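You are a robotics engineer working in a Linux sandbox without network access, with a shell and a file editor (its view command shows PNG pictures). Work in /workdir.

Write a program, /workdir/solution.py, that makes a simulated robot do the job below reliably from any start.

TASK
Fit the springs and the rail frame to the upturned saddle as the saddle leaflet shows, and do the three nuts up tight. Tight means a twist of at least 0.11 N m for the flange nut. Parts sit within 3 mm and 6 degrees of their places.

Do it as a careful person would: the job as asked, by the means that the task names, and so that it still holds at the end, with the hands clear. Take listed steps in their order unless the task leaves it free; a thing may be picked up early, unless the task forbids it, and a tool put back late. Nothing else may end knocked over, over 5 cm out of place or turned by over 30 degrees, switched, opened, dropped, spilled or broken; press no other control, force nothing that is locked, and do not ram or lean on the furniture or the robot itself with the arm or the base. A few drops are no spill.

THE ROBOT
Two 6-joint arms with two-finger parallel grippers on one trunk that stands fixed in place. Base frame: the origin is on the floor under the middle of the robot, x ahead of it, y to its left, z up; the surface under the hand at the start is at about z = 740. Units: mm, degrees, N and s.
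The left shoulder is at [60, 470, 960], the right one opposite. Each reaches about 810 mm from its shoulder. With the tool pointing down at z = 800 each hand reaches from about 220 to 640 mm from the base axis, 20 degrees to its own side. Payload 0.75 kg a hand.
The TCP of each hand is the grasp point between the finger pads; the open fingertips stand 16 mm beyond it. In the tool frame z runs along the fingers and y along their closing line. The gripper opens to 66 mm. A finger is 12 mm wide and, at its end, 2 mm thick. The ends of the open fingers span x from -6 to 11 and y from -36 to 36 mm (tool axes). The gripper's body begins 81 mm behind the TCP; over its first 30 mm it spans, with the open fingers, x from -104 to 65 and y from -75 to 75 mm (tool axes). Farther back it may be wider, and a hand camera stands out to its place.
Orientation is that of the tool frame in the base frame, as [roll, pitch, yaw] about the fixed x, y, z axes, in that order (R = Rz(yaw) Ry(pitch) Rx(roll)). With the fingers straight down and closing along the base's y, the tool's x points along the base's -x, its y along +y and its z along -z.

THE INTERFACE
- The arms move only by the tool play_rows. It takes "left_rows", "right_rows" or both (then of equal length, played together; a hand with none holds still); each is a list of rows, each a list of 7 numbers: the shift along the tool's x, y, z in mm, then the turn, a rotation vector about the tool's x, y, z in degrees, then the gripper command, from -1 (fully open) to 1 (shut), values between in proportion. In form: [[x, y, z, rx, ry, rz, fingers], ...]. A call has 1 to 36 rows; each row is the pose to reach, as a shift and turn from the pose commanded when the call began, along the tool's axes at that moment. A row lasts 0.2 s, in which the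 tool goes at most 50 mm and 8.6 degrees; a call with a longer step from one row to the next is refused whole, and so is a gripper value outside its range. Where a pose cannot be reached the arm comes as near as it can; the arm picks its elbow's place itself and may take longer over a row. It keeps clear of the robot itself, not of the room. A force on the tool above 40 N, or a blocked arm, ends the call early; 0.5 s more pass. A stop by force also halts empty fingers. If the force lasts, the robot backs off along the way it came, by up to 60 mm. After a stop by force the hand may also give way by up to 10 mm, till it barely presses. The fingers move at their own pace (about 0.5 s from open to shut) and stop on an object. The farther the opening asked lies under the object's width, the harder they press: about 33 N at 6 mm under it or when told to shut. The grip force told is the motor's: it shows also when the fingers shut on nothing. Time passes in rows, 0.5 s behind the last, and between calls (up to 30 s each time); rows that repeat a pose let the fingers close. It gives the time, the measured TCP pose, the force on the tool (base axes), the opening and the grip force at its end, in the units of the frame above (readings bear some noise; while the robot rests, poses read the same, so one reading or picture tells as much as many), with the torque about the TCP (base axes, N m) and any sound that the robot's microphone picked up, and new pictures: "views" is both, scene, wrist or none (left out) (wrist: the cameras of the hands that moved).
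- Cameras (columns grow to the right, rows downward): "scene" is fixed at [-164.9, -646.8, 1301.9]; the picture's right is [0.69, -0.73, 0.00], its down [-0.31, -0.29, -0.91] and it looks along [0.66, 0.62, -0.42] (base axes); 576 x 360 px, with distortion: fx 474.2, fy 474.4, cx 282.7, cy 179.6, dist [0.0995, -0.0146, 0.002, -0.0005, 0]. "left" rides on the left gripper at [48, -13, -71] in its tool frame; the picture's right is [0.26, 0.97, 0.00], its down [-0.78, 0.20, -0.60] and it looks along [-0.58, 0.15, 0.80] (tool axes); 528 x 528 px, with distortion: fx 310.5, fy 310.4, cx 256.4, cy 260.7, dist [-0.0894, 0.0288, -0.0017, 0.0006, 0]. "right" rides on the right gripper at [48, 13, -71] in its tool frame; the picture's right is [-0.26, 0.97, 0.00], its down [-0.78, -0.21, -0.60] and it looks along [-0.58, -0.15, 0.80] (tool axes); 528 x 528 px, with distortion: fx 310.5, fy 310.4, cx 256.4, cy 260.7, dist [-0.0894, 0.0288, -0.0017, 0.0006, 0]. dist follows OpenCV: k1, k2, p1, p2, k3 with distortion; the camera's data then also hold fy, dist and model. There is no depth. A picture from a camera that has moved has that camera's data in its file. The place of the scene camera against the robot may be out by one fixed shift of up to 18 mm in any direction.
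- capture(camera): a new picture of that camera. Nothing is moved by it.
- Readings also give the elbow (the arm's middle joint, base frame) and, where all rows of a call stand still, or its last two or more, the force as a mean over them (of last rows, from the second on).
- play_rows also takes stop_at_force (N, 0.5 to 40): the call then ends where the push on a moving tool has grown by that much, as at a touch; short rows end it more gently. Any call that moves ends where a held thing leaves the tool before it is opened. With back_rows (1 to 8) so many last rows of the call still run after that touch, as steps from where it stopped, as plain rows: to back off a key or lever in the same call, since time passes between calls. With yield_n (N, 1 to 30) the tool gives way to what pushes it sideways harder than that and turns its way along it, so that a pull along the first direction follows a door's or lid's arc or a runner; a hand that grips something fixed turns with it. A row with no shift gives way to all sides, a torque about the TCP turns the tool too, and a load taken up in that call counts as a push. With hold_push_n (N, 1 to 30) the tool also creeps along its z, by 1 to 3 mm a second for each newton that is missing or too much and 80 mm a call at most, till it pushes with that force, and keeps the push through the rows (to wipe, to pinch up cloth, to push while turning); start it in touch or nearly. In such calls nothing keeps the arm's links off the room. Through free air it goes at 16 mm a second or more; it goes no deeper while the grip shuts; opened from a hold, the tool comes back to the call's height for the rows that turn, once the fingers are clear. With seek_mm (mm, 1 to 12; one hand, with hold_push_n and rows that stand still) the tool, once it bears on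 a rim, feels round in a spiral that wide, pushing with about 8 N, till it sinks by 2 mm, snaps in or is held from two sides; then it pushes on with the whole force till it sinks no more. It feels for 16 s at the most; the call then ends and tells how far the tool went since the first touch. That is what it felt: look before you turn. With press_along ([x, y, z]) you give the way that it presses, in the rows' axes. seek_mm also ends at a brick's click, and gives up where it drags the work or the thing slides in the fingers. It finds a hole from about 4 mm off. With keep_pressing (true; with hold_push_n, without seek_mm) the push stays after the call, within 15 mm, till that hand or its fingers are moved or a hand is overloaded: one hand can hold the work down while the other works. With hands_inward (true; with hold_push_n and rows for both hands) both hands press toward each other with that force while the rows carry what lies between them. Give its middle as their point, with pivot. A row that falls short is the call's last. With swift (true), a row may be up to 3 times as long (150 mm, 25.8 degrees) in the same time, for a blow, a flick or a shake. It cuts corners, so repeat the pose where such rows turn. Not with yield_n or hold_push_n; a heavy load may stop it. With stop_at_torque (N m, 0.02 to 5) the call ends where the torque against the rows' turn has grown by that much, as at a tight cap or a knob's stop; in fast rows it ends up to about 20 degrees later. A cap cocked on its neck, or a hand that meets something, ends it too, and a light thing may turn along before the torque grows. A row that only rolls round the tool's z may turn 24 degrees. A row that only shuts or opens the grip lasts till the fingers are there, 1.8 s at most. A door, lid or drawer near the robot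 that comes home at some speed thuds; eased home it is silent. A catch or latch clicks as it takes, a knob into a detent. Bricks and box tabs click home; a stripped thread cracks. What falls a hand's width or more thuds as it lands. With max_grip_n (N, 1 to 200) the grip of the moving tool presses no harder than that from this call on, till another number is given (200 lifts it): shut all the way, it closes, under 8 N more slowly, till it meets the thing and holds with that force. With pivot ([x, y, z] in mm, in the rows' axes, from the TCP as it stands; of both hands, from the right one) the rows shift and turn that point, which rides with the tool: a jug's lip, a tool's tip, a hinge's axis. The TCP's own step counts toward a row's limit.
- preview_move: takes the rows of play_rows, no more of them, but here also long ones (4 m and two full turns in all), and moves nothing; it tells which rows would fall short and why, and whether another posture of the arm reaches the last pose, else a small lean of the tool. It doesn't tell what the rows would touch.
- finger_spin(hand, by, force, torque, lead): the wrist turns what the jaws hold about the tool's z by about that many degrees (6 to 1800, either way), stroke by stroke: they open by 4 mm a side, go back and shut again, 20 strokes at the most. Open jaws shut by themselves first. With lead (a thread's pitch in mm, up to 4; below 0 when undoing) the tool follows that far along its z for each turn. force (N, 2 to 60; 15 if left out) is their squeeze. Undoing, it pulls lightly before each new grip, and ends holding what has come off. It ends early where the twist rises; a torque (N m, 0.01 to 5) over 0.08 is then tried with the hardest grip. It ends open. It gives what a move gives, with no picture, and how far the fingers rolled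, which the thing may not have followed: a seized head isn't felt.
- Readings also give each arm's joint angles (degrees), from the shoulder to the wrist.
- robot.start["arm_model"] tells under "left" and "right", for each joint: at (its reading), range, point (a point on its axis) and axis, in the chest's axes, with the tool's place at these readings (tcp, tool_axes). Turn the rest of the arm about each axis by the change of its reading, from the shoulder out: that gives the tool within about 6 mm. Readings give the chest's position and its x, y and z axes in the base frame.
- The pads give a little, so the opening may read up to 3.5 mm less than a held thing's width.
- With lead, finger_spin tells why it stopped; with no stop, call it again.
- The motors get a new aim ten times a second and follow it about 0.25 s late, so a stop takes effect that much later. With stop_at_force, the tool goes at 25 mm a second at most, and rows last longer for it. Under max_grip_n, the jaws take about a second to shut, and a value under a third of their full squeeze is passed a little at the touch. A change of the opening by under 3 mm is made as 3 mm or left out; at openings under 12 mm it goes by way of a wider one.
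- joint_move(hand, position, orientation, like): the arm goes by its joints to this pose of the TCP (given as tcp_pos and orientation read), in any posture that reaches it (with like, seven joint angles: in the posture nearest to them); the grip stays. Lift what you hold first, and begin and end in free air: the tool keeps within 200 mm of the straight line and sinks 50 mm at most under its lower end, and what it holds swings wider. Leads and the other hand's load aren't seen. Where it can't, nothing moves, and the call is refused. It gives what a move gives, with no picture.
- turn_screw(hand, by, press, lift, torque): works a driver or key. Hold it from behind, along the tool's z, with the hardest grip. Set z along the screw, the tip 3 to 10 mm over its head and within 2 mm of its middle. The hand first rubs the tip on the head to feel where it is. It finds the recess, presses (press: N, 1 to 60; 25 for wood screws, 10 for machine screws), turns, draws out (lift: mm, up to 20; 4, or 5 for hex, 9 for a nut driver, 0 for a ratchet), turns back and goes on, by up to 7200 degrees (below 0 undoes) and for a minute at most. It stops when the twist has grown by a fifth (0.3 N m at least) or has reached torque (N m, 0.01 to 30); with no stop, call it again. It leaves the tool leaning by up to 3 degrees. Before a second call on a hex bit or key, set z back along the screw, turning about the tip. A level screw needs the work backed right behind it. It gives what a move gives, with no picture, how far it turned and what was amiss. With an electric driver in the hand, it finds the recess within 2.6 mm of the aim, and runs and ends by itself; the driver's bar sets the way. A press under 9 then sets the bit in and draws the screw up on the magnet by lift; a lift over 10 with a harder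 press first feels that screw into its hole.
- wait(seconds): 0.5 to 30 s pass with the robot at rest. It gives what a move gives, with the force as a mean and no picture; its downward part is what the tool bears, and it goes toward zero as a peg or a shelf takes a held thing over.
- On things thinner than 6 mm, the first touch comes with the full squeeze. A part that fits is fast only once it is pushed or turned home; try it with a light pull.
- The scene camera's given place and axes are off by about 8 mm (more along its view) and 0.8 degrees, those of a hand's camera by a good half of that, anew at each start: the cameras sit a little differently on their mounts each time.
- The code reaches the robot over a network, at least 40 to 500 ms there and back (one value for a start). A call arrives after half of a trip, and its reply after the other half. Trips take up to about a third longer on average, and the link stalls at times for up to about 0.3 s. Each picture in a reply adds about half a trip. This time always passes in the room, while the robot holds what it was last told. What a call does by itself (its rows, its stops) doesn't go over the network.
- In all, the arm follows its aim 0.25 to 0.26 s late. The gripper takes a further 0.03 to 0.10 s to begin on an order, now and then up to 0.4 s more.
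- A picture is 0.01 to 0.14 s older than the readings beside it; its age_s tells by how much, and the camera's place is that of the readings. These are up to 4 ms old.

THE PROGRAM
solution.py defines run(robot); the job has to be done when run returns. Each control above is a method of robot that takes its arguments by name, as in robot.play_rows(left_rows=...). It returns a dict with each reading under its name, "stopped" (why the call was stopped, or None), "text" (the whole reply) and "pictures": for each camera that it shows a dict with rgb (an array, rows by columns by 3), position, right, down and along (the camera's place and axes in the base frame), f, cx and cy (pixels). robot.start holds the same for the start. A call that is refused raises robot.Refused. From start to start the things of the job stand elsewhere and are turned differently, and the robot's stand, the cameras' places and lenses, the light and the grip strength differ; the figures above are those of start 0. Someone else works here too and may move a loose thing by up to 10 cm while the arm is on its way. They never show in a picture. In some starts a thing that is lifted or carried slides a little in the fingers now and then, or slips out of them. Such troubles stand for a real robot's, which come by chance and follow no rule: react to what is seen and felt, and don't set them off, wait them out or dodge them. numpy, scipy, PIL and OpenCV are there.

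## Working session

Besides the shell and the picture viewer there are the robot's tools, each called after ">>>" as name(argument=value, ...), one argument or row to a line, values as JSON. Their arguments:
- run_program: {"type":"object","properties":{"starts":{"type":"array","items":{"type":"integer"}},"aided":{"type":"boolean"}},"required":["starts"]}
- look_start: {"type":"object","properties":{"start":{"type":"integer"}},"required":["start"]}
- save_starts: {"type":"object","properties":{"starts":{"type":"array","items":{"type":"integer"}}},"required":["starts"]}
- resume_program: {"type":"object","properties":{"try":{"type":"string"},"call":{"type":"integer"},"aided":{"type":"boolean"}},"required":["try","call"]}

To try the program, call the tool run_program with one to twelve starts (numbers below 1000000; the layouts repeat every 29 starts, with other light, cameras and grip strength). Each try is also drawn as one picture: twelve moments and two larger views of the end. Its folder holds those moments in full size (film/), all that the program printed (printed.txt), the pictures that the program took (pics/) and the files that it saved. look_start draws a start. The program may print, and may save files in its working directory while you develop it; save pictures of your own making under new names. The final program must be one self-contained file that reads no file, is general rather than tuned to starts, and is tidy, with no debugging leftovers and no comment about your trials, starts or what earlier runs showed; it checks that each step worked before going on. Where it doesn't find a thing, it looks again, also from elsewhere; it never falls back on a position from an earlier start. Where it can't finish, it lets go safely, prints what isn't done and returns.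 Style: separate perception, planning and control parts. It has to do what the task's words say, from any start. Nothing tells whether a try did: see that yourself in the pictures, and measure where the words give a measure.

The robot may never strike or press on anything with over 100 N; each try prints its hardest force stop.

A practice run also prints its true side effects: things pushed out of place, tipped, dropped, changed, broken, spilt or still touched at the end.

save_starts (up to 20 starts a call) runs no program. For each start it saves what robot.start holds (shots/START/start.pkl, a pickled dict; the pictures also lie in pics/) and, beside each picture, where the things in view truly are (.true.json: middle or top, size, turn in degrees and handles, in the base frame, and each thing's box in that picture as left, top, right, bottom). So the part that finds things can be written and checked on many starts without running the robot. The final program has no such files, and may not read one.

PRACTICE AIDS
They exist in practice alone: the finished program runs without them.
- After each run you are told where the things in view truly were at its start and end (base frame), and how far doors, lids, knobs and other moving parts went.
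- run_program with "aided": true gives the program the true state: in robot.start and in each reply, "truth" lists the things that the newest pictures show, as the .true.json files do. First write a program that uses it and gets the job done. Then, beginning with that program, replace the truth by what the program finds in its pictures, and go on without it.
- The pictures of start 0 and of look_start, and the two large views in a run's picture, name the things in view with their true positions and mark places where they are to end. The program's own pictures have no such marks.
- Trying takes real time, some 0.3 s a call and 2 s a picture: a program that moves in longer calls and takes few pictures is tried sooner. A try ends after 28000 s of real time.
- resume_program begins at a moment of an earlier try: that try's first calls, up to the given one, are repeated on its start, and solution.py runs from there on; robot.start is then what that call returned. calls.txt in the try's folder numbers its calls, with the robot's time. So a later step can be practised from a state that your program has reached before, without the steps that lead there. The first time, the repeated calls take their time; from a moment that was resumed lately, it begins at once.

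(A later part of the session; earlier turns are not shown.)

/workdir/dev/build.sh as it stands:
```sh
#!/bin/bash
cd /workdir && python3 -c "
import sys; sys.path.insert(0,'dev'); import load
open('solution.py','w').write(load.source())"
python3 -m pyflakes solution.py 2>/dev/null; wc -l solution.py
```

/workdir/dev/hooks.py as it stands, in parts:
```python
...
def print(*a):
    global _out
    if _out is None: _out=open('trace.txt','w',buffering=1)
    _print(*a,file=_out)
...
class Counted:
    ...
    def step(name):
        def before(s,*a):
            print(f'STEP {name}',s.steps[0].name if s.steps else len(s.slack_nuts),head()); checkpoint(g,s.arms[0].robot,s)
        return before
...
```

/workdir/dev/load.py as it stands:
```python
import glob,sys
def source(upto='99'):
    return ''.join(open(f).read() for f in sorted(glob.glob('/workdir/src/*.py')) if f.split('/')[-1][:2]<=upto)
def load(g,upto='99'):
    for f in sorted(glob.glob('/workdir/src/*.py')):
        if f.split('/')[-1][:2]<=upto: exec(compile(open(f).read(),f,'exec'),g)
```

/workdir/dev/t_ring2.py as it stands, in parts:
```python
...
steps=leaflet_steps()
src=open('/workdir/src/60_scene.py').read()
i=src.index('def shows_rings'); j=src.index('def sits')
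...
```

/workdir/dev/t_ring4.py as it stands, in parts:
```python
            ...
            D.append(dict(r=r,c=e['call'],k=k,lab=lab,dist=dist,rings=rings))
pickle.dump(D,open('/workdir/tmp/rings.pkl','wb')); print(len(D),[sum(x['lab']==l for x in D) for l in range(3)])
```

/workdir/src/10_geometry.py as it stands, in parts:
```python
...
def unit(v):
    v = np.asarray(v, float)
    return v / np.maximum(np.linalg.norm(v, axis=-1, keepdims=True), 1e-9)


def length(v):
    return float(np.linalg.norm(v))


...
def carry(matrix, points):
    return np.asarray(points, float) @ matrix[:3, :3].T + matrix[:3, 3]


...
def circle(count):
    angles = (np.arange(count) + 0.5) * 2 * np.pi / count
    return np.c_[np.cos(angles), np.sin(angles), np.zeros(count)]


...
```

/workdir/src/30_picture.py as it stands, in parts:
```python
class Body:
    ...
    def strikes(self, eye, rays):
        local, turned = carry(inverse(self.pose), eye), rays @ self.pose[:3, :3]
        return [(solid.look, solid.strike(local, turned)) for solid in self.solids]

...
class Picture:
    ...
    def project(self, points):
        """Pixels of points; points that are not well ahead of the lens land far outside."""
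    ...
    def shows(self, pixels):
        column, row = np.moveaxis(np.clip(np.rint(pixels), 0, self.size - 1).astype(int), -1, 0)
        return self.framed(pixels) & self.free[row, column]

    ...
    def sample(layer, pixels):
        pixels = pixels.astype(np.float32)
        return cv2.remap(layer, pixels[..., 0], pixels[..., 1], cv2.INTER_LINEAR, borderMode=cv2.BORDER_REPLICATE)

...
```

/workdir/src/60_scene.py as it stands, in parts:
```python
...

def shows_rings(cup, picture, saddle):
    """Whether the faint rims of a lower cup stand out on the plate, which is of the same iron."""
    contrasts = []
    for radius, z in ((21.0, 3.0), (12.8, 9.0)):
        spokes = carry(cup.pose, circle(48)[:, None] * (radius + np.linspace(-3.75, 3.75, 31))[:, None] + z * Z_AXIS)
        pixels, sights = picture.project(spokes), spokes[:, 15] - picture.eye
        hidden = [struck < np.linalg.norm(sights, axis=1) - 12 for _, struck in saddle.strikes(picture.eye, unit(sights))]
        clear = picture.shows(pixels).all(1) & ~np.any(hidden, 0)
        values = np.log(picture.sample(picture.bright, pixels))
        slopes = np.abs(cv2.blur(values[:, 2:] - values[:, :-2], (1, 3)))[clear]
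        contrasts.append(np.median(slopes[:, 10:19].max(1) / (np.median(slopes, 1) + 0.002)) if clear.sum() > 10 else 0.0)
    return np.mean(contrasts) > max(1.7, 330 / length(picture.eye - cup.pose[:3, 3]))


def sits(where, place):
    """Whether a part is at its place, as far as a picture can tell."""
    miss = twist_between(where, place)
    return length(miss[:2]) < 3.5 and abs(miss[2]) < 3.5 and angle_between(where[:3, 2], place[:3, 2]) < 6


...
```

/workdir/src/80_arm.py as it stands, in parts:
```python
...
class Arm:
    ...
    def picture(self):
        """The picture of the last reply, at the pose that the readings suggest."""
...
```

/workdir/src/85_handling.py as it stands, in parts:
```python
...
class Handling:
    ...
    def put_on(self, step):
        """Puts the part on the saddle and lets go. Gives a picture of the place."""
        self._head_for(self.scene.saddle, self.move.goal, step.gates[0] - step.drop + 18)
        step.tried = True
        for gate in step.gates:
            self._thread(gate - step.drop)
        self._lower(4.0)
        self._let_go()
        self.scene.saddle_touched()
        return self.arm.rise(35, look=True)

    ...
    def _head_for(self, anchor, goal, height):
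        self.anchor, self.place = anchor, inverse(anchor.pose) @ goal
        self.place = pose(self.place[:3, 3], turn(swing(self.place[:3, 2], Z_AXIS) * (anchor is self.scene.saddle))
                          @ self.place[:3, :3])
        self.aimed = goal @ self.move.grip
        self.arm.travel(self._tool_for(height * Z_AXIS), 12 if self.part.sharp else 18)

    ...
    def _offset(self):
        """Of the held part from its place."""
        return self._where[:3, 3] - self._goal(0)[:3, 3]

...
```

```bash
cd /workdir/dev && cat > t_ring5.py <<'E'
import pickle,numpy as np,cv2
D=pickle.load(open('/workdir/tmp/rings.pkl','rb'))
def old(x):
    c=[]
    for v,clear,w in x['rings']:
        s=np.abs(cv2.blur(v[:,2:]-v[:,:-2],(1,3)))[clear]
        c.append(np.median(s[:,10:19].max(1)/(np.median(s,1)+0.002)) if clear.sum()>10 else 0)
    return np.mean(c)/max(1.7,330/x['dist'])
def mk(span,blur,q,rings,comb=np.mean):
    def f(x):
        c=[]
        for k in rings:
            v,clear,w=x['rings'][k]
            s=v[:,2*span:]-v[:,:-2*span]; m=s.shape[1]//2
            s=np.mean([np.roll(s,j,0) for j in range(-blur,blur+1)],0)
            ok=np.all([np.roll(clear&(w.max(1)<-0.1 if q<0 else True),j) for j in range(-blur,blur+1)],0)
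            s=np.abs(s-np.median(s,1,keepdims=True))[ok]
            c.append(np.percentile(s[:,m-6:m+7].max(1),abs(q)) if ok.sum()>6 else 0)
        return comb(c)
    return f
def report(name,f):
    S=[np.array([f(x) for x in D if x['lab']==l and 150<x['dist']<215 or (l==2 and x['lab']==2)]) for l in range(3)]
    top=np.sort(S[0])[::-1]; th=top[2]
    print(f'{name:28s} neg n{len(S[0])} top {top[:6].round(3)} med {np.median(S[0]):.3f} | pos n{len(S[1])} over {np.mean(S[1]>th):.2f} pct {np.percentile(S[1],(2,10,50)).round(3)} | put n{len(S[2])} over {np.mean(S[2]>th):.2f} pct {np.percentile(S[2],(0,2,10,50)).round(3)}')
report('old',old)
for span in (1,2,3):
  for blur in (1,2):
    for q in (50,75,-50,-75):
      for rings in ((1,),(0,1)):
        report(f'span{span} b{blur} q{q} r{rings}',mk(span,blur,q,rings))
E
python3 t_ring5.py
```

```text
old                          neg n256 top [1.312 1.286 1.273 1.18  1.117 1.114] med 0.756 | pos n158 over 0.84 pct [1.119 1.222 1.638] | put n181 over 0.90 pct [0.571 0.66  1.158 2.288]
span1 b1 q50 r(1,)           neg n256 top [0.053 0.052 0.037 0.036 0.036 0.035] med 0.011 | pos n158 over 0.91 pct [0.033 0.038 0.064] | put n181 over 0.90 pct [0.004 0.008 0.049 0.096]
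span1 b1 q50 r(0, 1)         neg n256 top [0.048 0.045 0.042 0.038 0.038 0.037] med 0.011 | pos n158 over 0.98 pct [0.053 0.078 0.118] | put n181 over 0.90 pct [0.005 0.008 0.056 0.125]
span1 b1 q75 r(1,)           neg n256 top [0.124 0.102 0.094 0.092 0.09  0.087] med 0.019 | pos n158 over 0.65 pct [0.047 0.065 0.11 ] | put n181 over 0.86 pct [0.006 0.012 0.076 0.146]
span1 b1 q75 r(0, 1)         neg n256 top [0.148 0.141 0.117 0.115 0.114 0.109] med 0.021 | pos n158 over 0.89 pct [0.084 0.113 0.166] | put n181 over 0.90 pct [0.012 0.014 0.111 0.199]
span1 b1 q-50 r(1,)          neg n256 top [0.053 0.052 0.036 0.036 0.031 0.03 ] med 0.008 | pos n158 over 0.77 pct [0.    0.031 0.049] | put n181 over 0.88 pct [0.    0.003 0.02  0.1  ]
span1 b1 q-50 r(0, 1)        neg n256 top [0.036 0.036 0.035 0.03  0.029 0.026] med 0.008 | pos n158 over 0.88 pct [0.002 0.029 0.117] | put n181 over 0.90 pct [0.    0.007 0.022 0.139]
span1 b1 q-75 r(1,)          neg n256 top [0.102 0.087 0.067 0.061 0.059 0.058] med 0.012 | pos n158 over 0.63 pct [0.    0.044 0.076] | put n181 over 0.88 pct [0.    0.003 0.025 0.153]
span1 b1 q-75 r(0, 1)        neg n256 top [0.109 0.07  0.066 0.06  0.057 0.044] med 0.012 | pos n158 over 0.85 pct [0.003 0.045 0.151] | put n181 over 0.90 pct [0.    0.011 0.03  0.208]
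span1 b2 q50 r(1,)           neg n256 top [0.066 0.044 0.031 0.031 0.028 0.027] med 0.009 | pos n158 over 0.96 pct [0.029 0.036 0.056] | put n181 over 0.90 pct [0.003 0.007 0.041 0.093]
span1 b2 q50 r(0, 1)         neg n256 top [0.057 0.048 0.044 0.043 0.039 0.039] med 0.009 | pos n158 over 0.98 pct [0.056 0.076 0.113] | put n181 over 0.90 pct [0.004 0.008 0.063 0.118]
span1 b2 q75 r(1,)           neg n256 top [0.073 0.071 0.07  0.069 0.068 0.065] med 0.016 | pos n158 over 0.74 pct [0.036 0.054 0.089] | put n181 over 0.89 pct [0.005 0.008 0.061 0.138]
span1 b2 q75 r(0, 1)         neg n256 top [0.132 0.122 0.107 0.095 0.09  0.089] med 0.018 | pos n158 over 0.89 pct [0.083 0.106 0.153] | put n181 over 0.90 pct [0.008 0.012 0.102 0.193]
span1 b2 q-50 r(1,)          neg n256 top [0.066 0.044 0.028 0.026 0.026 0.024] med 0.007 | pos n158 over 0.85 pct [0.    0.023 0.043] | put n181 over 0.81 pct [0.    0.    0.004 0.092]
span1 b2 q-50 r(0, 1)        neg n256 top [0.046 0.036 0.034 0.027 0.023 0.021] med 0.006 | pos n158 over 0.78 pct [0.    0.015 0.107] | put n181 over 0.88 pct [0.    0.005 0.016 0.138]
span1 b2 q-75 r(1,)          neg n256 top [0.094 0.07  0.068 0.058 0.056 0.045] med 0.010 | pos n158 over 0.43 pct [0.    0.03  0.063] | put n181 over 0.80 pct [0.    0.    0.008 0.139]
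span1 b2 q-75 r(0, 1)        neg n256 top [0.09  0.059 0.055 0.054 0.052 0.052] med 0.010 | pos n158 over 0.77 pct [0.    0.02  0.136] | put n181 over 0.88 pct [0.    0.007 0.022 0.198]
span2 b1 q50 r(1,)           neg n256 top [0.092 0.069 0.057 0.055 0.055 0.054] med 0.018 | pos n158 over 0.99 pct [0.061 0.069 0.114] | put n181 over 0.90 pct [0.006 0.013 0.071 0.152]
span2 b1 q50 r(0, 1)         neg n256 top [0.086 0.081 0.07  0.069 0.065 0.063] med 0.018 | pos n158 over 0.98 pct [0.1   0.137 0.208] | put n181 over 0.90 pct [0.009 0.015 0.098 0.202]
span2 b1 q75 r(1,)           neg n256 top [0.196 0.178 0.175 0.162 0.158 0.15 ] med 0.032 | pos n158 over 0.63 pct [0.085 0.118 0.192] | put n181 over 0.78 pct [0.012 0.02  0.123 0.229]
span2 b1 q75 r(0, 1)         neg n256 top [0.265 0.251 0.216 0.21  0.206 0.197] med 0.038 | pos n158 over 0.87 pct [0.15  0.204 0.297] | put n181 over 0.85 pct [0.017 0.026 0.188 0.319]
span2 b1 q-50 r(1,)          neg n256 top [0.092 0.069 0.056 0.055 0.049 0.047] med 0.013 | pos n158 over 0.87 pct [0.    0.052 0.088] | put n181 over 0.88 pct [0.    0.004 0.03  0.157]
span2 b1 q-50 r(0, 1)        neg n256 top [0.061 0.053 0.052 0.046 0.044 0.041] med 0.012 | pos n158 over 0.89 pct [0.002 0.051 0.208] | put n181 over 0.90 pct [0.    0.01  0.034 0.216]
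span2 b1 q-75 r(1,)          neg n256 top [0.148 0.136 0.135 0.109 0.108 0.1  ] med 0.020 | pos n158 over 0.51 pct [0.    0.079 0.137] | put n181 over 0.87 pct [0.    0.007 0.042 0.242]
span2 b1 q-75 r(0, 1)        neg n256 top [0.195 0.127 0.119 0.111 0.085 0.077] med 0.019 | pos n158 over 0.85 pct [0.004 0.081 0.276] | put n181 over 0.90 pct [0.    0.017 0.051 0.316]
span2 b2 q50 r(1,)           neg n256 top [0.092 0.085 0.048 0.048 0.044 0.044] med 0.015 | pos n158 over 0.97 pct [0.048 0.067 0.104] | put n181 over 0.90 pct [0.005 0.01  0.074 0.152]
span2 b2 q50 r(0, 1)         neg n256 top [0.101 0.084 0.084 0.083 0.082 0.065] med 0.014 | pos n158 over 0.98 pct [0.101 0.135 0.206] | put n181 over 0.90 pct [0.009 0.011 0.109 0.191]
span2 b2 q75 r(1,)           neg n256 top [0.134 0.128 0.125 0.118 0.115 0.114] med 0.028 | pos n158 over 0.75 pct [0.064 0.095 0.163] | put n181 over 0.88 pct [0.008 0.017 0.112 0.211]
span2 b2 q75 r(0, 1)         neg n256 top [0.216 0.21  0.2   0.172 0.169 0.167] med 0.032 | pos n158 over 0.88 pct [0.148 0.195 0.277] | put n181 over 0.86 pct [0.013 0.021 0.167 0.291]
span2 b2 q-50 r(1,)          neg n256 top [0.092 0.085 0.044 0.041 0.041 0.04 ] med 0.010 | pos n158 over 0.90 pct [0.    0.043 0.079] | put n181 over 0.81 pct [0.    0.    0.009 0.148]
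span2 b2 q-50 r(0, 1)        neg n256 top [0.078 0.064 0.053 0.04  0.036 0.035] med 0.010 | pos n158 over 0.78 pct [0.    0.026 0.193] | put n181 over 0.88 pct [0.    0.008 0.025 0.214]
span2 b2 q-75 r(1,)          neg n256 top [0.177 0.125 0.115 0.107 0.102 0.088] med 0.016 | pos n158 over 0.52 pct [0.    0.056 0.116] | put n181 over 0.80 pct [0.    0.    0.013 0.219]
span2 b2 q-75 r(0, 1)        neg n256 top [0.153 0.11  0.1   0.097 0.092 0.087] med 0.016 | pos n158 over 0.77 pct [0.    0.039 0.244] | put n181 over 0.88 pct [0.    0.011 0.034 0.305]
span3 b1 q50 r(1,)           neg n256 top [0.114 0.077 0.071 0.071 0.071 0.065] med 0.023 | pos n158 over 0.99 pct [0.075 0.095 0.15 ] | put n181 over 0.90 pct [0.008 0.016 0.087 0.175]
span3 b1 q50 r(0, 1)         neg n256 top [0.124 0.109 0.092 0.092 0.087 0.087] med 0.021 | pos n158 over 0.98 pct [0.131 0.179 0.267] | put n181 over 0.90 pct [0.011 0.017 0.13  0.231]
span3 b1 q75 r(1,)           neg n256 top [0.252 0.234 0.23  0.226 0.221 0.22 ] med 0.041 | pos n158 over 0.57 pct [0.106 0.149 0.241] | put n181 over 0.65 pct [0.013 0.023 0.157 0.26 ]
span3 b1 q75 r(0, 1)         neg n256 top [0.327 0.316 0.284 0.278 0.274 0.269] med 0.050 | pos n158 over 0.85 pct [0.197 0.262 0.379] | put n181 over 0.75 pct [0.021 0.031 0.217 0.356]
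span3 b1 q-50 r(1,)          neg n256 top [0.114 0.071 0.063 0.059 0.054 0.053] med 0.016 | pos n158 over 0.92 pct [0.    0.068 0.119] | put n181 over 0.88 pct [0.    0.005 0.036 0.18 ]
span3 b1 q-50 r(0, 1)        neg n256 top [0.075 0.064 0.057 0.049 0.049 0.047] med 0.014 | pos n158 over 0.91 pct [0.003 0.061 0.265] | put n181 over 0.90 pct [0.    0.012 0.037 0.243]
span3 b1 q-75 r(1,)          neg n256 top [0.23  0.2   0.161 0.148 0.137 0.133] med 0.025 | pos n158 over 0.63 pct [0.    0.104 0.182] | put n181 over 0.87 pct [0.    0.008 0.045 0.27 ]
span3 b1 q-75 r(0, 1)        neg n256 top [0.249 0.176 0.156 0.135 0.127 0.114] med 0.023 | pos n158 over 0.84 pct [0.006 0.099 0.355] | put n181 over 0.90 pct [0.    0.021 0.064 0.344]
span3 b2 q50 r(1,)           neg n256 top [0.12  0.106 0.067 0.061 0.054 0.05 ] med 0.018 | pos n158 over 0.97 pct [0.06  0.089 0.134] | put n181 over 0.90 pct [0.007 0.012 0.084 0.169]
span3 b2 q50 r(0, 1)         neg n256 top [0.143 0.131 0.129 0.121 0.102 0.1  ] med 0.018 | pos n158 over 0.98 pct [0.133 0.175 0.264] | put n181 over 0.90 pct [0.01  0.014 0.135 0.218]
span3 b2 q75 r(1,)           neg n256 top [0.176 0.173 0.171 0.17  0.163 0.16 ] med 0.036 | pos n158 over 0.72 pct [0.085 0.128 0.207] | put n181 over 0.83 pct [0.01  0.021 0.141 0.239]
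span3 b2 q75 r(0, 1)         neg n256 top [0.279 0.271 0.26  0.241 0.233 0.225] med 0.045 | pos n158 over 0.89 pct [0.193 0.252 0.355] | put n181 over 0.76 pct [0.015 0.028 0.203 0.329]
span3 b2 q-50 r(1,)          neg n256 top [0.12  0.106 0.053 0.052 0.05  0.048] med 0.013 | pos n158 over 0.90 pct [0.    0.056 0.104] | put n181 over 0.81 pct [0.    0.    0.01  0.169]
span3 b2 q-50 r(0, 1)        neg n256 top [0.11  0.085 0.06  0.059 0.042 0.041] med 0.012 | pos n158 over 0.79 pct [0.    0.033 0.237] | put n181 over 0.88 pct [0.    0.009 0.027 0.24 ]
span3 b2 q-75 r(1,)          neg n256 top [0.228 0.171 0.163 0.143 0.135 0.126] med 0.021 | pos n158 over 0.45 pct [0.    0.081 0.155] | put n181 over 0.76 pct [0.    0.    0.015 0.245]
span3 b2 q-75 r(0, 1)        neg n256 top [0.212 0.156 0.139 0.131 0.121 0.106] med 0.019 | pos n158 over 0.75 pct [0.    0.051 0.313] | put n181 over 0.88 pct [0.    0.012 0.037 0.334]
```

```bash
cd /workdir/dev && cat > t_ring6.py <<'E'
exec(open('t_ring5.py').read().split("report('old'")[0])
F=mk(3,1,50,(1,)); G=mk(3,1,50,(0,)); 
for l,rev in ((0,True),(1,False),(2,False)):
    print('lab',l)
    for x in sorted([x for x in D if x['lab']==l and (x['dist']<215)],key=lambda x:min(F(x),G(x)),reverse=rev)[:(22 if l==2 else 12)]:
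        print(f"  {x['r']} c{x['c']} k{x['k']} d{x['dist']:.0f} spigot {F(x):.3f} flange {G(x):.3f} old {old(x):.2f} clear {x['rings'][0][1].sum()} {x['rings'][1][1].sum()}")
E
python3 t_ring6.py
```

```text
lab 0
  025_118 c108 k0 d189 spigot 0.071 flange 0.102 old 0.80 clear 28 32
  025_117 c158 k1 d190 spigot 0.061 flange 0.123 old 0.95 clear 28 27
  033_225 c20 k0 d211 spigot 0.065 flange 0.058 old 1.18 clear 45 43
  024_98 c94 k0 d163 spigot 0.054 flange 0.056 old 1.05 clear 35 42
  025_124 c90 k0 d193 spigot 0.053 flange 0.053 old 0.76 clear 45 43
  025_124 c89 k0 d207 spigot 0.050 flange 0.113 old 1.06 clear 45 43
  025_120 c108 k0 d211 spigot 0.049 flange 0.136 old 0.90 clear 45 43
  025_124 c148 k0 d198 spigot 0.045 flange 0.065 old 0.91 clear 44 42
  046_258 c55 k0 d208 spigot 0.045 flange 0.084 old 0.84 clear 22 22
  029_175 c40 k1 d211 spigot 0.077 flange 0.045 old 1.27 clear 23 23
  046_258 c50 k0 d185 spigot 0.045 flange 0.051 old 1.10 clear 28 32
  024_106 c77 k0 d193 spigot 0.042 flange 0.055 old 0.86 clear 36 43
lab 1
  022_1 c52 k1 d184 spigot 0.000 flange 0.481 old 1.26 clear 22 8
  032_209 c85 k0 d189 spigot 0.092 flange 0.027 old 0.62 clear 11 10
  028_30 c49 k1 d194 spigot 0.049 flange 0.093 old 1.12 clear 25 26
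  028_31 c44 k1 d200 spigot 0.072 flange 0.402 old 1.93 clear 25 23
  023_79 c41 k1 d196 spigot 0.074 flange 0.284 old 1.36 clear 45 43
  028_30 c48 k1 d213 spigot 0.084 flange 0.075 old 1.37 clear 32 43
  033_228 c47 k0 d211 spigot 0.081 flange 0.373 old 1.24 clear 35 43
  045_257 c120 k0 d212 spigot 0.085 flange 0.359 old 1.15 clear 30 36
  022_3 c42 k0 d210 spigot 0.086 flange 0.463 old 1.35 clear 34 43
  023_83 c46 k0 d213 spigot 0.088 flange 0.361 old 1.22 clear 27 32
  022_51 c47 k0 d179 spigot 0.089 flange 0.474 old 1.95 clear 11 11
  022_60 c46 k1 d178 spigot 0.090 flange 0.287 old 1.73 clear 24 22
lab 2
  032_211 c62 k0 d206 spigot 0.008 flange 0.015 old 0.57 clear 44 42
  031_203 c79 k1 d193 spigot 0.016 flange 0.010 old 0.71 clear 29 36
  032_210 c63 k0 d197 spigot 0.010 flange 0.081 old 0.64 clear 26 30
  032_210 c77 k1 d194 spigot 0.015 flange 0.014 old 0.82 clear 23 25
  032_207 c66 k1 d207 spigot 0.019 flange 0.018 old 0.73 clear 44 42
  032_212 c67 k1 d209 spigot 0.019 flange 0.025 old 0.82 clear 44 42
  031_201 c64 k1 d204 spigot 0.024 flange 0.020 old 0.88 clear 43 41
  031_203 c66 k0 d197 spigot 0.020 flange 0.039 old 0.65 clear 43 41
  032_209 c59 k0 d198 spigot 0.022 flange 0.025 old 0.86 clear 26 30
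  031_201 c52 k0 d200 spigot 0.031 flange 0.030 old 0.90 clear 44 42
  032_209 c73 k1 d206 spigot 0.036 flange 0.031 old 0.81 clear 44 42
  031_205 c53 k0 d205 spigot 0.031 flange 0.035 old 0.88 clear 29 35
  032_212 c55 k0 d199 spigot 0.038 flange 0.033 old 0.85 clear 32 42
  032_211 c79 k1 d196 spigot 0.043 flange 0.036 old 1.08 clear 31 42
  032_207 c54 k0 d194 spigot 0.041 flange 0.045 old 0.96 clear 32 42
  028_31 c28 k0 d133 spigot 0.087 flange 0.230 old 1.73 clear 45 43
  045_252 c107 k1 d136 spigot 0.096 flange 0.240 old 1.70 clear 45 43
  041_273 c27 k0 d128 spigot 0.105 flange 0.242 old 1.73 clear 44 42
  029_179 c32 k0 d131 spigot 0.106 flange 0.261 old 1.82 clear 45 43
  028_37 c28 k0 d129 spigot 0.106 flange 0.281 old 1.91 clear 44 42
  023_79 c40 k1 d132 spigot 0.109 flange 0.150 old 1.34 clear 44 42
  033_215 c36 k0 d127 spigot 0.115 flange 0.289 old 1.95 clear 45 43
```

```bash
cd /workdir && python3 - <<'E'
p='src/60_scene.py'; s=open(p).read()
i=s.index('def shows_rings'); j=s.index('def sits')
s=s[:i]+'''def shows_rings(cup, picture, saddle):
    """Whether both faint rims of a lower cup stand out on the plate, which is of the same iron."""
    for radius, z in ((21.0, 3.0), (12.8, 9.0)):
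        spokes = carry(cup.pose, circle(48)[:, None] * (radius + np.linspace(-3.75, 3.75, 31))[:, None] + z * Z_AXIS)
        pixels, sights = picture.project(spokes), spokes[:, 15] - picture.eye
        hidden = [struck < np.linalg.norm(sights, axis=1) - 12 for _, struck in saddle.strikes(picture.eye, unit(sights))]
        clear = picture.shows(pixels).all(1) & ~np.any(hidden, 0)
        values = np.log(picture.sample(picture.bright, pixels))
        slopes = cv2.blur(values[:, 6:] - values[:, :-6], (1, 3))
        steps = np.abs(slopes - np.median(slopes, 1, keepdims=True))[clear, 6:19].max(1)
        if len(steps) < 10 or np.median(steps) < 0.07:
            return False
    return True


'''+s[j:]
open(p,'w').write(s)
E
cd dev && cat > t_ring7.py <<'E'
exec(open('t_ring5.py').read().split("report('old'")[0])
def H(x):
    c=[]
    for v,clear,w in x['rings']:
        s=cv2.blur(v[:,6:]-v[:,:-6],(1,3)); st=np.abs(s-np.median(s,1,keepdims=True))[clear,6:19].max(1)
        c.append(np.median(st) if len(st)>=10 else 0)
    return min(c)
D=[x for x in D if not(x['r'][:3] in ('031','032') and x['lab'])]
report('new',H)
for l in range(3):
    a=np.array([H(x) for x in D if x['lab']==l and x['dist']<215]); print(l,len(a),np.mean(a>0.07),np.sort(a)[:8].round(3),np.sort(a)[-8:].round(3))
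E
python3 t_ring7.py
```

```text
new                          neg n256 top [0.078 0.065 0.058 0.055 0.053 0.05 ] med 0.017 | pos n155 over 0.99 pct [0.073 0.093 0.148] | put n160 over 1.00 pct [0.087 0.106 0.13  0.18 ]
0 259 0.003861003861003861 [0.    0.    0.    0.    0.    0.005 0.005 0.005] [0.05  0.05  0.053 0.054 0.055 0.058 0.065 0.078]
1 156 0.9871794871794872 [0.    0.052 0.072 0.073 0.074 0.081 0.081 0.085] [0.238 0.239 0.25  0.252 0.268 0.289 0.321 0.466]
2 160 1.0 [0.087 0.093 0.096 0.106 0.106 0.109 0.114 0.115] [0.286 0.287 0.298 0.308 0.322 0.355 0.368 0.381]
```

```bash
cd /workdir && python3 - <<'E'
p='src/85_handling.py'; s=open(p).read()
old='''        self._head_for(self.scene.saddle, self.move.goal, step.gates[0] - step.drop + 18)
        step.tried = True
'''
new='''        try:
            self._head_for(self.scene.saddle, self.move.goal, step.gates[0] - step.drop + 18)
        finally:
            step.tried |= length(self._offset[:2]) < 60     # from here, a part that slips may fall onto its stud
'''
assert old in s; open(p,'w').write(s.replace(old,new))
E
grep -n "tried" src/*.py; cat src/70_planning.py
```

```text
src/40_kit.py:227:        self.kind, self.drop, self.tried = kind, drop, False
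src/85_handling.py:94:            step.tried |= length(self._offset[:2]) < 60     # from here, a part that slips may fall onto its stud
src/90_job.py:138:        if step.tried and effort:
# ======================================================================================
# Planning: where the tool goes
# ======================================================================================

DOWN = np.diag([-1.0, 1.0, -1.0])
LEAST_ELBOW = 24.0


def tool_at(tip, yaw, pitch=0.0):
    """The tool with its fingertips at a point, pointing down and by `pitch` toward `yaw`."""
    rotation = spin(2, yaw) @ spin(1, -pitch) @ DOWN
    return pose(tip - rotation @ FINGERTIP, rotation)


def raised(poses, height):
    return pose((0, 0, height)) @ poses


def excess(values, scale):
    return (np.maximum(values, 0) / scale) ** 2


def strain(arm, tools):
    """How awkward a pose, or each of a stack of poses, is for an arm: 0 is easy, infinite out of reach."""
    joints = arm.joints_for(tools)
    room = np.minimum(joints - arm.linkage.low, arm.linkage.high - joints)
    _, _, elbow, forearm, wrist, roll = joints.T
    on_base = inverse(arm.errors.base) @ tools
    corners = on_base[..., :3, :3] @ arm.hand.corners.T + on_base[..., :3, 3:]
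    off_stand = np.maximum(corners[..., 0, :] - STAND_FRONT, corners[..., 2, :] - STAND_TOP).min(-1)
    reachable = (elbow > LEAST_ELBOW) & (wrist > 14) & (room.min(-1) > 4) & (np.abs(forearm) < 110) & (off_stand > 10)
    cost = excess(45 - elbow, 20) + excess(40 - wrist, 15) + excess(30 - room[..., 5], 25) + (roll / 150) ** 2
    return np.where(reachable, cost + excess(28 - off_stand, 10), np.inf)


def outward(arm, point):
    return bearing(np.subtract(point, arm.shoulder))


def viewpoint(arm, point, distance, turn_by=0.0, lean=-5.0):
    """A pose from which the hand's camera sees the point well clear of the fingers."""
    def option(pitch):
        rotation = tool_at(np.zeros(3), outward(arm, point) + turn_by, pitch)[:3, :3]
        tool = pose(point - rotation @ (arm.mount[:3, 3] * (1, 0, 1) + distance * unit((-0.36, 0, 0.93))), rotation)
        return strain(arm, tool) + ((pitch - lean) / 20) ** 2, tool

    cost, tool = min((option(pitch) for pitch in range(-10, 46, 5)), key=lambda entry: entry[0])
    return tool if np.isfinite(cost) else None


def straight_path(arm, start, end):
    """Joint angles along a straight line of the fingertips. The wrist turns the way its joints allow."""
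    first, last = arm.joints_for(start), arm.joints_for(end)
    tips = carry(start, FINGERTIP), carry(end, FINGERTIP)
    count = 2 + int(max(length(tips[1] - tips[0]) / 8, np.abs(last - first).max() / 2))
    twist = twist_between(start, end)
    path = []
    for share in np.linspace(0, 1, count):
        blend = first + share * (last - first)
        near = length(twist[3:]) < 20 and abs(last[5] - first[5]) < 90
        rotation = turn(share * twist[3:]) @ start[:3, :3] if near else arm.tool_for(blend)[:3, :3]
        joints = arm.joints_for(pose(tips[0] + share * (tips[1] - tips[0]) - rotation @ FINGERTIP, rotation))
        usable = np.abs(joints - blend)[3:].max() < 45 and joints[2] > 12 and abs(joints[5]) < 174
        if not usable:
            return [first + share * (last - first) for share in np.linspace(0, 1, count)]
        path.append(joints)
    return path


def paced(linkage, path, step, swing_step):
    """The path cut into rows of at most so many mm and degrees, with a soft start and end."""
    tools = [linkage.tool(joints) for joints in path]
    twists = np.array([twist_between(a, b) for a, b in zip(tools, tools[1:])])
    costs = np.maximum(np.linalg.norm(twists[:, :3], axis=1) / step, np.linalg.norm(twists[:, 3:], axis=1) / swing_step)
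    marks = np.r_[0, np.cumsum(costs + 1e-9)]
    speeds = next(speeds for speeds in (np.minimum(np.minimum(0.45 * np.arange(1, n + 1), 0.3 * np.arange(n, 0, -1)), 1)
                                        for n in itertools.count(1)) if speeds.sum() >= marks[-1])
    stops = np.cumsum(speeds) / speeds.sum() * marks[-1]
    return np.array([np.interp(stops, marks, column) for column in np.transpose(path)]).T


# ======================================================================================
# Planning: grips, room for the hand, and ways over the obstacles
# ======================================================================================

TIP_HALF_WIDTH = 5.5


def finger_points(corners, opening):
    return np.concatenate([(corners + shift) * mirror for mirror, shift in finger_frames(opening)])


def clearance(hand, tool, openings, balls, between=np.False_):
    """The least gap from the hand to the balls. The fingers ignore those under them or marked as `between`."""
    local = carry(inverse(tool), balls[:, :3])
    gaps = [hull.distance(local) - balls[:, 3] for hull in hand.hulls]
    lowest = carry(tool, finger_points(FINGER_CORNERS[0], openings[0]))[:, 2].min()
    outer = (balls[:, 2] + balls[:, 3] > lowest - 0.8) & ~between
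    for opening in openings:
        folded = np.c_[local[outer, 0], np.abs(local[outer, 1]) - opening / 2, local[outer, 2]]
        gaps += [hull.distance(folded) - balls[outer, 3] for hull in FINGER_HULLS]
    return float(np.concatenate(gaps + [[100.0]]).min())


def floor_gaps(tools, opening):
    """How high the fingers and the hand's body are over the board or the table, for each of a stack of poses."""
    def gaps(points):
        points = points @ tools[:, :3, :3].transpose(0, 2, 1) + tools[:, None, :3, 3]
        return (points[..., 2] - floor_height(points)).min(1)

    return gaps(finger_points(FINGER_CORNERS[0], opening)), gaps(np.r_[HANDS["left"].corners, HANDS["right"].corners])


def pinch(point, yaw, pitch):
    """The tool with the lowest corner of its fingertips level with a point between them."""
    return tool_at(point + TIP_HALF_WIDTH * abs(np.sin(np.radians(pitch))) * Z_AXIS, yaw, pitch)


class Grips:
    """The ways to take a kind of part, as tool poses in its frame.

    spots: where it may be pinched, each with a cost. Grips of one family hold the part alike; `flats` are
    the yaws at which the fingers can close on it; leaning fingers reach `past` the spot, or are set `ahead` of it.
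    """

    def __init__(self, kind, width, spots, yaws=range(0, 360, 15), pitches=range(0, 41, 5), flats=None, own=None,
                 past=0, ahead=0):
        self.width, self.opening = width, width + (18 if kind.evidence == "coil" else 12)
        tools, costs, families, usable = [], [], [], []
        for (index, (point, cost)), yaw, pitch in itertools.product(enumerate(spots), yaws, pitches):
            lean = abs(np.sin(np.radians(pitch)))
            tool = pinch(point + ahead * lean * spin(2, yaw)[:, 0], yaw, pitch) @ pose(past * lean * Z_AXIS)
            if own is None or min(clearance(hand, tool, (width, self.opening), own) for hand in HANDS.values()) > 1:
                tools.append(tool)
                costs.append(cost + min((pitch / 25) ** 2, 3.0) + (2.5 if past and pitch < -5 else 0.0))
                families.append((index, pitch, yaw % kind.period if kind.period > 60 else 0))
                usable.append(flats is None or yaw in flats)
        self.tools, self.costs, self.usable = np.array(tools), np.array(costs), np.array(usable)
        self.family = np.unique(families, axis=0, return_inverse=True)[1].ravel()

    def best_of_families(self, costs):
        best = np.full((self.family.max() + 1, len(costs)), np.inf)
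        np.minimum.at(best, self.family, costs.T)
        return best.T


class Berth:
    """A pose at which a part is taken or left, going straight up or down by `rise`.

    costs: of each grip for each arm; taking, leaving: the least of each family for each arm.
    """

    def __init__(self, arms, part, where, rise=40.0, grips=None):
        self.arms, self.part, self.where, self.grips = arms, part, where, grips or grips_for(part)
        self.tools, self.examined = where @ self.grips.tools, False
        fingers, body = floor_gaps(self.tools, self.grips.opening)
        low = np.where((body > 4) & (fingers > -1), excess(14 - body, 5), np.inf)
        askew = excess(np.abs(self.tools[:, 2, 1]) - 0.15, 0.12)        # one finger higher than the other
        self._set_costs(np.array([strain(arm, self.tools) + strain(arm, raised(self.tools, rise)) for arm in arms])
                        + low + askew + self.grips.costs / 2)

    def _set_costs(self, costs):
        self.costs, self.taking_costs = costs, np.where(self.grips.usable, costs, np.inf)
        self.leaving, self.taking = (self.grips.best_of_families(each) for each in (costs, self.taking_costs))

    def examine(self, scene):
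        """Counts the want of room for the hand, and failures of like grips, into the costs."""
        kind, openings, balls = self.part.kind, (self.grips.width, self.grips.opening), scene.obstacles(but=self.part)
        apart = np.linalg.norm(balls[:, :2] - self.where[:2, 3], axis=1)
        near = (apart < 230) & (balls[:, 2] + balls[:, 3] > self.where[2, 3] - 25)
        beneath = apart[near] < (kind.radius + 3 if kind.period <= 60 and self.where[2, 2] > 0.7 else 0)
        balls, crowding = balls[near], np.full(self.costs.shape, np.inf)
        for which, index in np.argwhere(self.costs < min(self.costs.min() + 8, 15)):
            hand, tool = self.arms[which].hand, self.tools[index]
            gap = min(clearance(hand, raised(tool, z), openings, balls, beneath) for z in (0, 14))
            failures = sum(arm is self.arms[which] and length(twist_between(tool, failed) / (40, 40, 40, 22, 22, 22)) < 1
                           for arm, failed in scene.shunned)
            crowding[which, index] = excess(12 - gap, 5) + excess(2 - gap, 1) + 2 * failures if gap > -1.5 else np.inf
        self._set_costs(self.costs + crowding)
        self.examined = True
        return self

    def grip(self, costs, family):
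        return self.grips.tools[np.argmin(np.where(self.grips.family == family, costs, np.inf))]


def on_axis(*levels):
    return [(z * Z_AXIS, cost) for z, cost in levels]


SPRING_PITCHES = [*range(-40, 66, 5), 80, 90]
GRIPS = {
    LOWER_CUP: Grips(LOWER_CUP, 42, on_axis((-3.5, 0), (0.4, 2))),
    UPPER_CUP: Grips(UPPER_CUP, 42, on_axis((2, 0))),
    LARGE_SPRING: Grips(LARGE_SPRING, 39, on_axis((34, 0), (44, 1)), pitches=SPRING_PITCHES, past=5),
    NOSE_SPRING: Grips(NOSE_SPRING, 23.5, on_axis((20, 0), (31, 1)), range(0, 360, 10), SPRING_PITCHES, past=5),
    BRACE: Grips(BRACE, 16, on_axis((-3.5, 0), (0.4, 2)), (0, 180), range(-20, 46, 5)),
    NUT: Grips(NUT, NUT_FLATS, on_axis((3.5, 0)), pitches=range(0, 31, 5), flats=range(30, 360, 60)),
    FRAME: Grips(FRAME, 28.8, [(TUBE * (1, 1, 0) + z * Z_AXIS, cost) for z, cost in ((6, 0), (14.5, 0.5))],
                 range(0, 360, 10), range(-15, 41, 5), own=np.c_[Body(FRAME.solids[:-1], np.eye(4)).surface()])}
SPIGOT_GRIPS = Grips(LOWER_CUP, 26.5, on_axis((3.6, 0)), ahead=4.5)
TIPPING_GRIPS = {
    LOWER_CUP: Grips(LOWER_CUP, 42, on_axis((-3.5, 0), (0.4, 2)), pitches=(-40, -35)),
    UPPER_CUP: Grips(UPPER_CUP, 42, on_axis((2, 0)), pitches=(-40, -35)),
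    NUT: Grips(NUT, 18, on_axis((-3.3, 0)), range(0, 360, 10), (55, 60, 65, 70, 85, 100, 115, 140, 145, 150), past=6.5)}


def grips_for(part):
    """Off its seat, a lower cup lies too flat to be pinched by its flange."""
    return SPIGOT_GRIPS if part.kind is LOWER_CUP and not part.seated else GRIPS[part.kind]


class Move:
    """The best way for one arm to carry a part from one berth to another."""

    def __init__(self, source, target):
        totals = source.taking + target.leaving
        which, self.family = np.unravel_index(np.argmin(totals), totals.shape)
        self.arm, self.source, self.target = source.arms[which], source, target
        self.grip = source.grip(source.taking_costs[which], self.family)
        self.goal = self.goal_at(target)

    def goal_at(self, berth):
        """The part's pose at a berth; a round part may be turned to suit the arm."""
        return berth.where @ berth.grip(berth.costs[berth.arms.index(self.arm)], self.family) @ inverse(self.grip)


def free_poses(scene, part, attitudes, margin, count):
    """Some poses, with these attitudes, at which the part has nothing but the board beneath it and around it."""
    skyline, outline = Skyline(scene.obstacles(but=part), margin), part.at(np.eye(4)).surface()[0][::3]

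    def free(where):
        points = carry(where, outline)
        return (np.all(np.abs(points[:, :2]) < BOARD_HALF + 4 - margin) and not floor_height(points).any()
                and skyline.shortfall(points * (1, 1, 0)) <= margin)

    poses = [shifted(attitude, (x, y, 0)) for attitude in attitudes for x in range(-132, 133, 12) for y in range(-340, 341, 17)]
    shuffled = (poses[index] for index in np.random.default_rng(0).permutation(len(poses)))
    return itertools.islice(filter(free, shuffled), count)


def rests(scene, source):
    """Berths on free parts of the board where the part from a berth can be set down."""
    part, kind = source.part, source.part.kind
    yaws = range(0, kind.period, 20) if kind.period > 60 else [0]
    groups = [[flat_pose(0, 0, 0, yaw) @ (FRAME_LYING if kind is FRAME else np.eye(4)) for yaw in yaws]]
    if part.lying:
        groups.append([tilted(kind, (0, 0, kind.radius), 90, yaw) for yaw in range(0, 360, 30)])
    return [Berth(source.arms, part, where, grips=source.grips)
            for attitudes in groups for where in free_poses(scene, part, attitudes, 8.0, 120)]


def cheapest_route(scene, layers):
    """The cost and the berths of the cheapest route through one berth of each layer."""
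    for _ in range(25):
        costs, routes = np.zeros(len(layers[-1])), [[berth] for berth in layers[-1]]
        for here, there in reversed(list(zip(layers, layers[1:]))):
            onward = np.array([berth.leaving.ravel() for berth in there]) + costs[:, None]
            totals = np.array([berth.taking.ravel() for berth in here]) + onward.min(0)
            nexts = onward.argmin(0)[totals.argmin(1)]
            costs, routes = totals.min(1), [[berth] + routes[index] for berth, index in zip(here, nexts)]
        route = routes[costs.argmin()]
        if np.isinf(costs.min()) or all(berth.examined for berth in route):
            return costs.min(), route
        for berth in {berth for berth in route if not berth.examined}:
            berth.examine(scene)
    return cheapest_route(scene, [[berth for berth in layer if berth.examined] for layer in layers])


def plan_move(scene, arms, parts, where, rise):
    """The first move that brings one of the parts toward a pose, and whether it gets there; None if none does."""
    detour, best_cost, best = 4.0, np.inf, None
    ends = [([Berth(arms, part, start).examine(scene) for start in part.like_poses()],
             [Berth(arms, part, where, rise).examine(scene)]) for part in parts]
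    for stops in range(3):
        for sources, targets in ends:
            if best_cost > detour * stops + 1.5:
                between = [rests(scene, sources[0])] * stops if stops else []
                cost, route = cheapest_route(scene, [sources, *between, targets]) if all(between) else (np.inf, None)
                if cost + detour * stops < best_cost:
                    best_cost, best = cost + detour * stops, (Move(*route[:2]), stops == 0)
    return best


def plan_tipping(scene, arms, parts):
    """The first move toward turning one of the parts over; None if there is none.

    A hand that leans back pinches its flange, swings forward as far as the board allows and lets it go aslant.
    """
    best_cost, best = np.inf, None
    for part in parts:
        tilt, height = (max(angle_between(part.pose[:3, 2], Z_AXIS) - 88, 10), 16) if part.kind is NUT else (112, 40)
        attitudes = [tilted(part.kind, (0, 0, height), tilt, yaw) for yaw in range(0, 360, 20)]
        source, *targets = [Berth(arms, part, where, grips=TIPPING_GRIPS[part.kind])
                            for where in [part.pose, *free_poses(scene, part, attitudes, 20.0, 300)]]
        source.examine(scene)
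        for layers in ([[source], targets], [[source], rests(scene, source), targets]):
            cost, route = cheapest_route(scene, layers) if all(layers) else (np.inf, None)
            cost += 3 * part.seated + 6 * len(layers)
            if cost < best_cost:
                best_cost, best = cost, Move(*route[:2])
    return best


class Strokes:
    """The best way to turn a nut: an arm whose hand leans by `pitch` and swings clockwise from `first` to `last`."""

    DEPTH, SPARE, OPENING = 4.0, 12, 27.0       # the fingertips over the nut's foot; spare yaw at both ends

    def __init__(self, scene, arms, nut):
        self.cost, balls = np.inf, scene.obstacles(but=nut)
        foot = nut.pose[:3, 3] - (NUT_SEATS - NUT_SLIDES) * Z_AXIS
        beneath = np.linalg.norm(balls[:, :2] - foot[:2], axis=1) < 15
        for arm, pitch in itertools.product(arms, range(0, 40, 3)):
            yaws = outward(arm, foot) + np.arange(168, -169, -6)
            tools = np.array([pinch(foot + self.DEPTH * Z_AXIS, yaw, pitch) for yaw in yaws])
            costs = np.maximum(strain(arm, tools), strain(arm, raised(tools, 20)))
            for index in np.flatnonzero(np.isfinite(costs)):
                costs[index] += excess(6 - clearance(arm.hand, tools[index], (self.OPENING,), balls, beneath), 2)
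            for sweep in (60, 120, 180, 240, 300):
                windows = np.lib.stride_tricks.sliding_window_view(costs, (sweep + 2 * self.SPARE) // 6 + 1).max(1)
                cost = windows.min() + 240 / sweep + (pitch / 20) ** 2 + pitch * sweep / 1500
                if cost < self.cost:
                    self.cost, self.arm, self.pitch = cost, arm, pitch
                    self.first = yaws[windows.argmin()] - self.SPARE
                    self.last = self.first - sweep


class Skyline:
    """The height of whatever stands within a margin of each place."""

    CELL, LOW, SHAPE = 4.0, np.array([-420.0, -720.0]), (220, 360)

    def __init__(self, balls, margin, least=0.0):
        heights = np.full(self.SHAPE, least, np.float32)
        np.maximum.at(heights, self._cells(balls), balls[:, 2] + balls[:, 3])
        size = 2 * int((margin + 6) / self.CELL) + 1
        self.heights = cv2.dilate(heights, cv2.getStructuringElement(cv2.MORPH_ELLIPSE, (size, size))) + margin

    def _cells(self, points):
        return tuple(np.clip(np.rint((points[:, :2] - self.LOW) / self.CELL).astype(int), 0, np.array(self.SHAPE) - 1).T)

    def shortfall(self, points):
        return float((self.heights[self._cells(points)] - points[:, 2]).max())


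def hand_points(hand, opening):
    """Points all over the lower side of the hand."""
    def edges(corners):
        return np.concatenate([along(a, b, 14) for a, b in itertools.combinations(corners, 2)] + [corners])

    return np.concatenate([finger_points(edges(corners), opening) for corners in FINGER_CORNERS]
                          + [edges(corners) for corners in hand.pieces])


def way_over(arm, end, balls, margin):
    """Joint angles from where the arm is to a pose, arching over the obstacles with what it holds."""
    points = hand_points(arm.hand, arm.opening)
    if arm.held:
        points = np.r_[points, arm.held.at(arm.hold).surface()[0]]
    tools = np.array([arm.tool_for(joints) for joints in straight_path(arm, arm.tool, end)])
    skyline = Skyline(balls, margin, LARGE_SPRING.height - 5)
    heights = np.array([tool[2, 3] + max(skyline.shortfall(carry(tool, points)), 0) for tool in tools])
    heights = np.minimum(np.maximum.accumulate(heights), np.maximum.accumulate(heights[::-1])[::-1])
    run = np.r_[0, np.cumsum(np.linalg.norm(np.diff(tools[:, :2, 3], axis=0), axis=1))]
    heights = np.maximum(heights, (heights - 1.5 * np.abs(run[:, None] - run)).max(1))
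    tools = [within_reach(arm, raised(tool, height - tool[2, 3])) for tool, height in zip(tools, heights)]
    return [arm.joints, *(arm.joints_for(tool) for tool in tools), arm.joints_for(end)]


def within_reach(arm, tool):
    """The pose, leaned outward about the fingertips as far as the arm needs to reach it."""
    tip = carry(tool, FINGERTIP)
    axis = np.cross(unit((tip - arm.shoulder) * (1, 1, 0)), Z_AXIS)
    leaned = (turned_about(tool, tip, angle * axis) for angle in range(0, 40))
    return next((option for option in leaned if arm.joints_for(option)[2] > LEAST_ELBOW - 4), tool)
```

```bash
cd /workdir && dev/build.sh && python3 dev/unused.py; python3 -c "import solution" && cp solution.py old/solution_048.py && rm -rf old/src_048 && cp -r src old/src_048
```

```text
2679 solution.py
unused arg strike eye 224
longest line 131
print( 2445 print(f"Setback: {setback}.")
print( 2624 print(f"The {step.name} is tight: the twist reads {tightening.twist:.2f} N m.")
print( 2672 print(f"Setback: {setback}.")
print( 2679 print("Not done: " + "; ".join(undone) + "." if undone else "The saddle is assembled and its three nuts are tight.")
```

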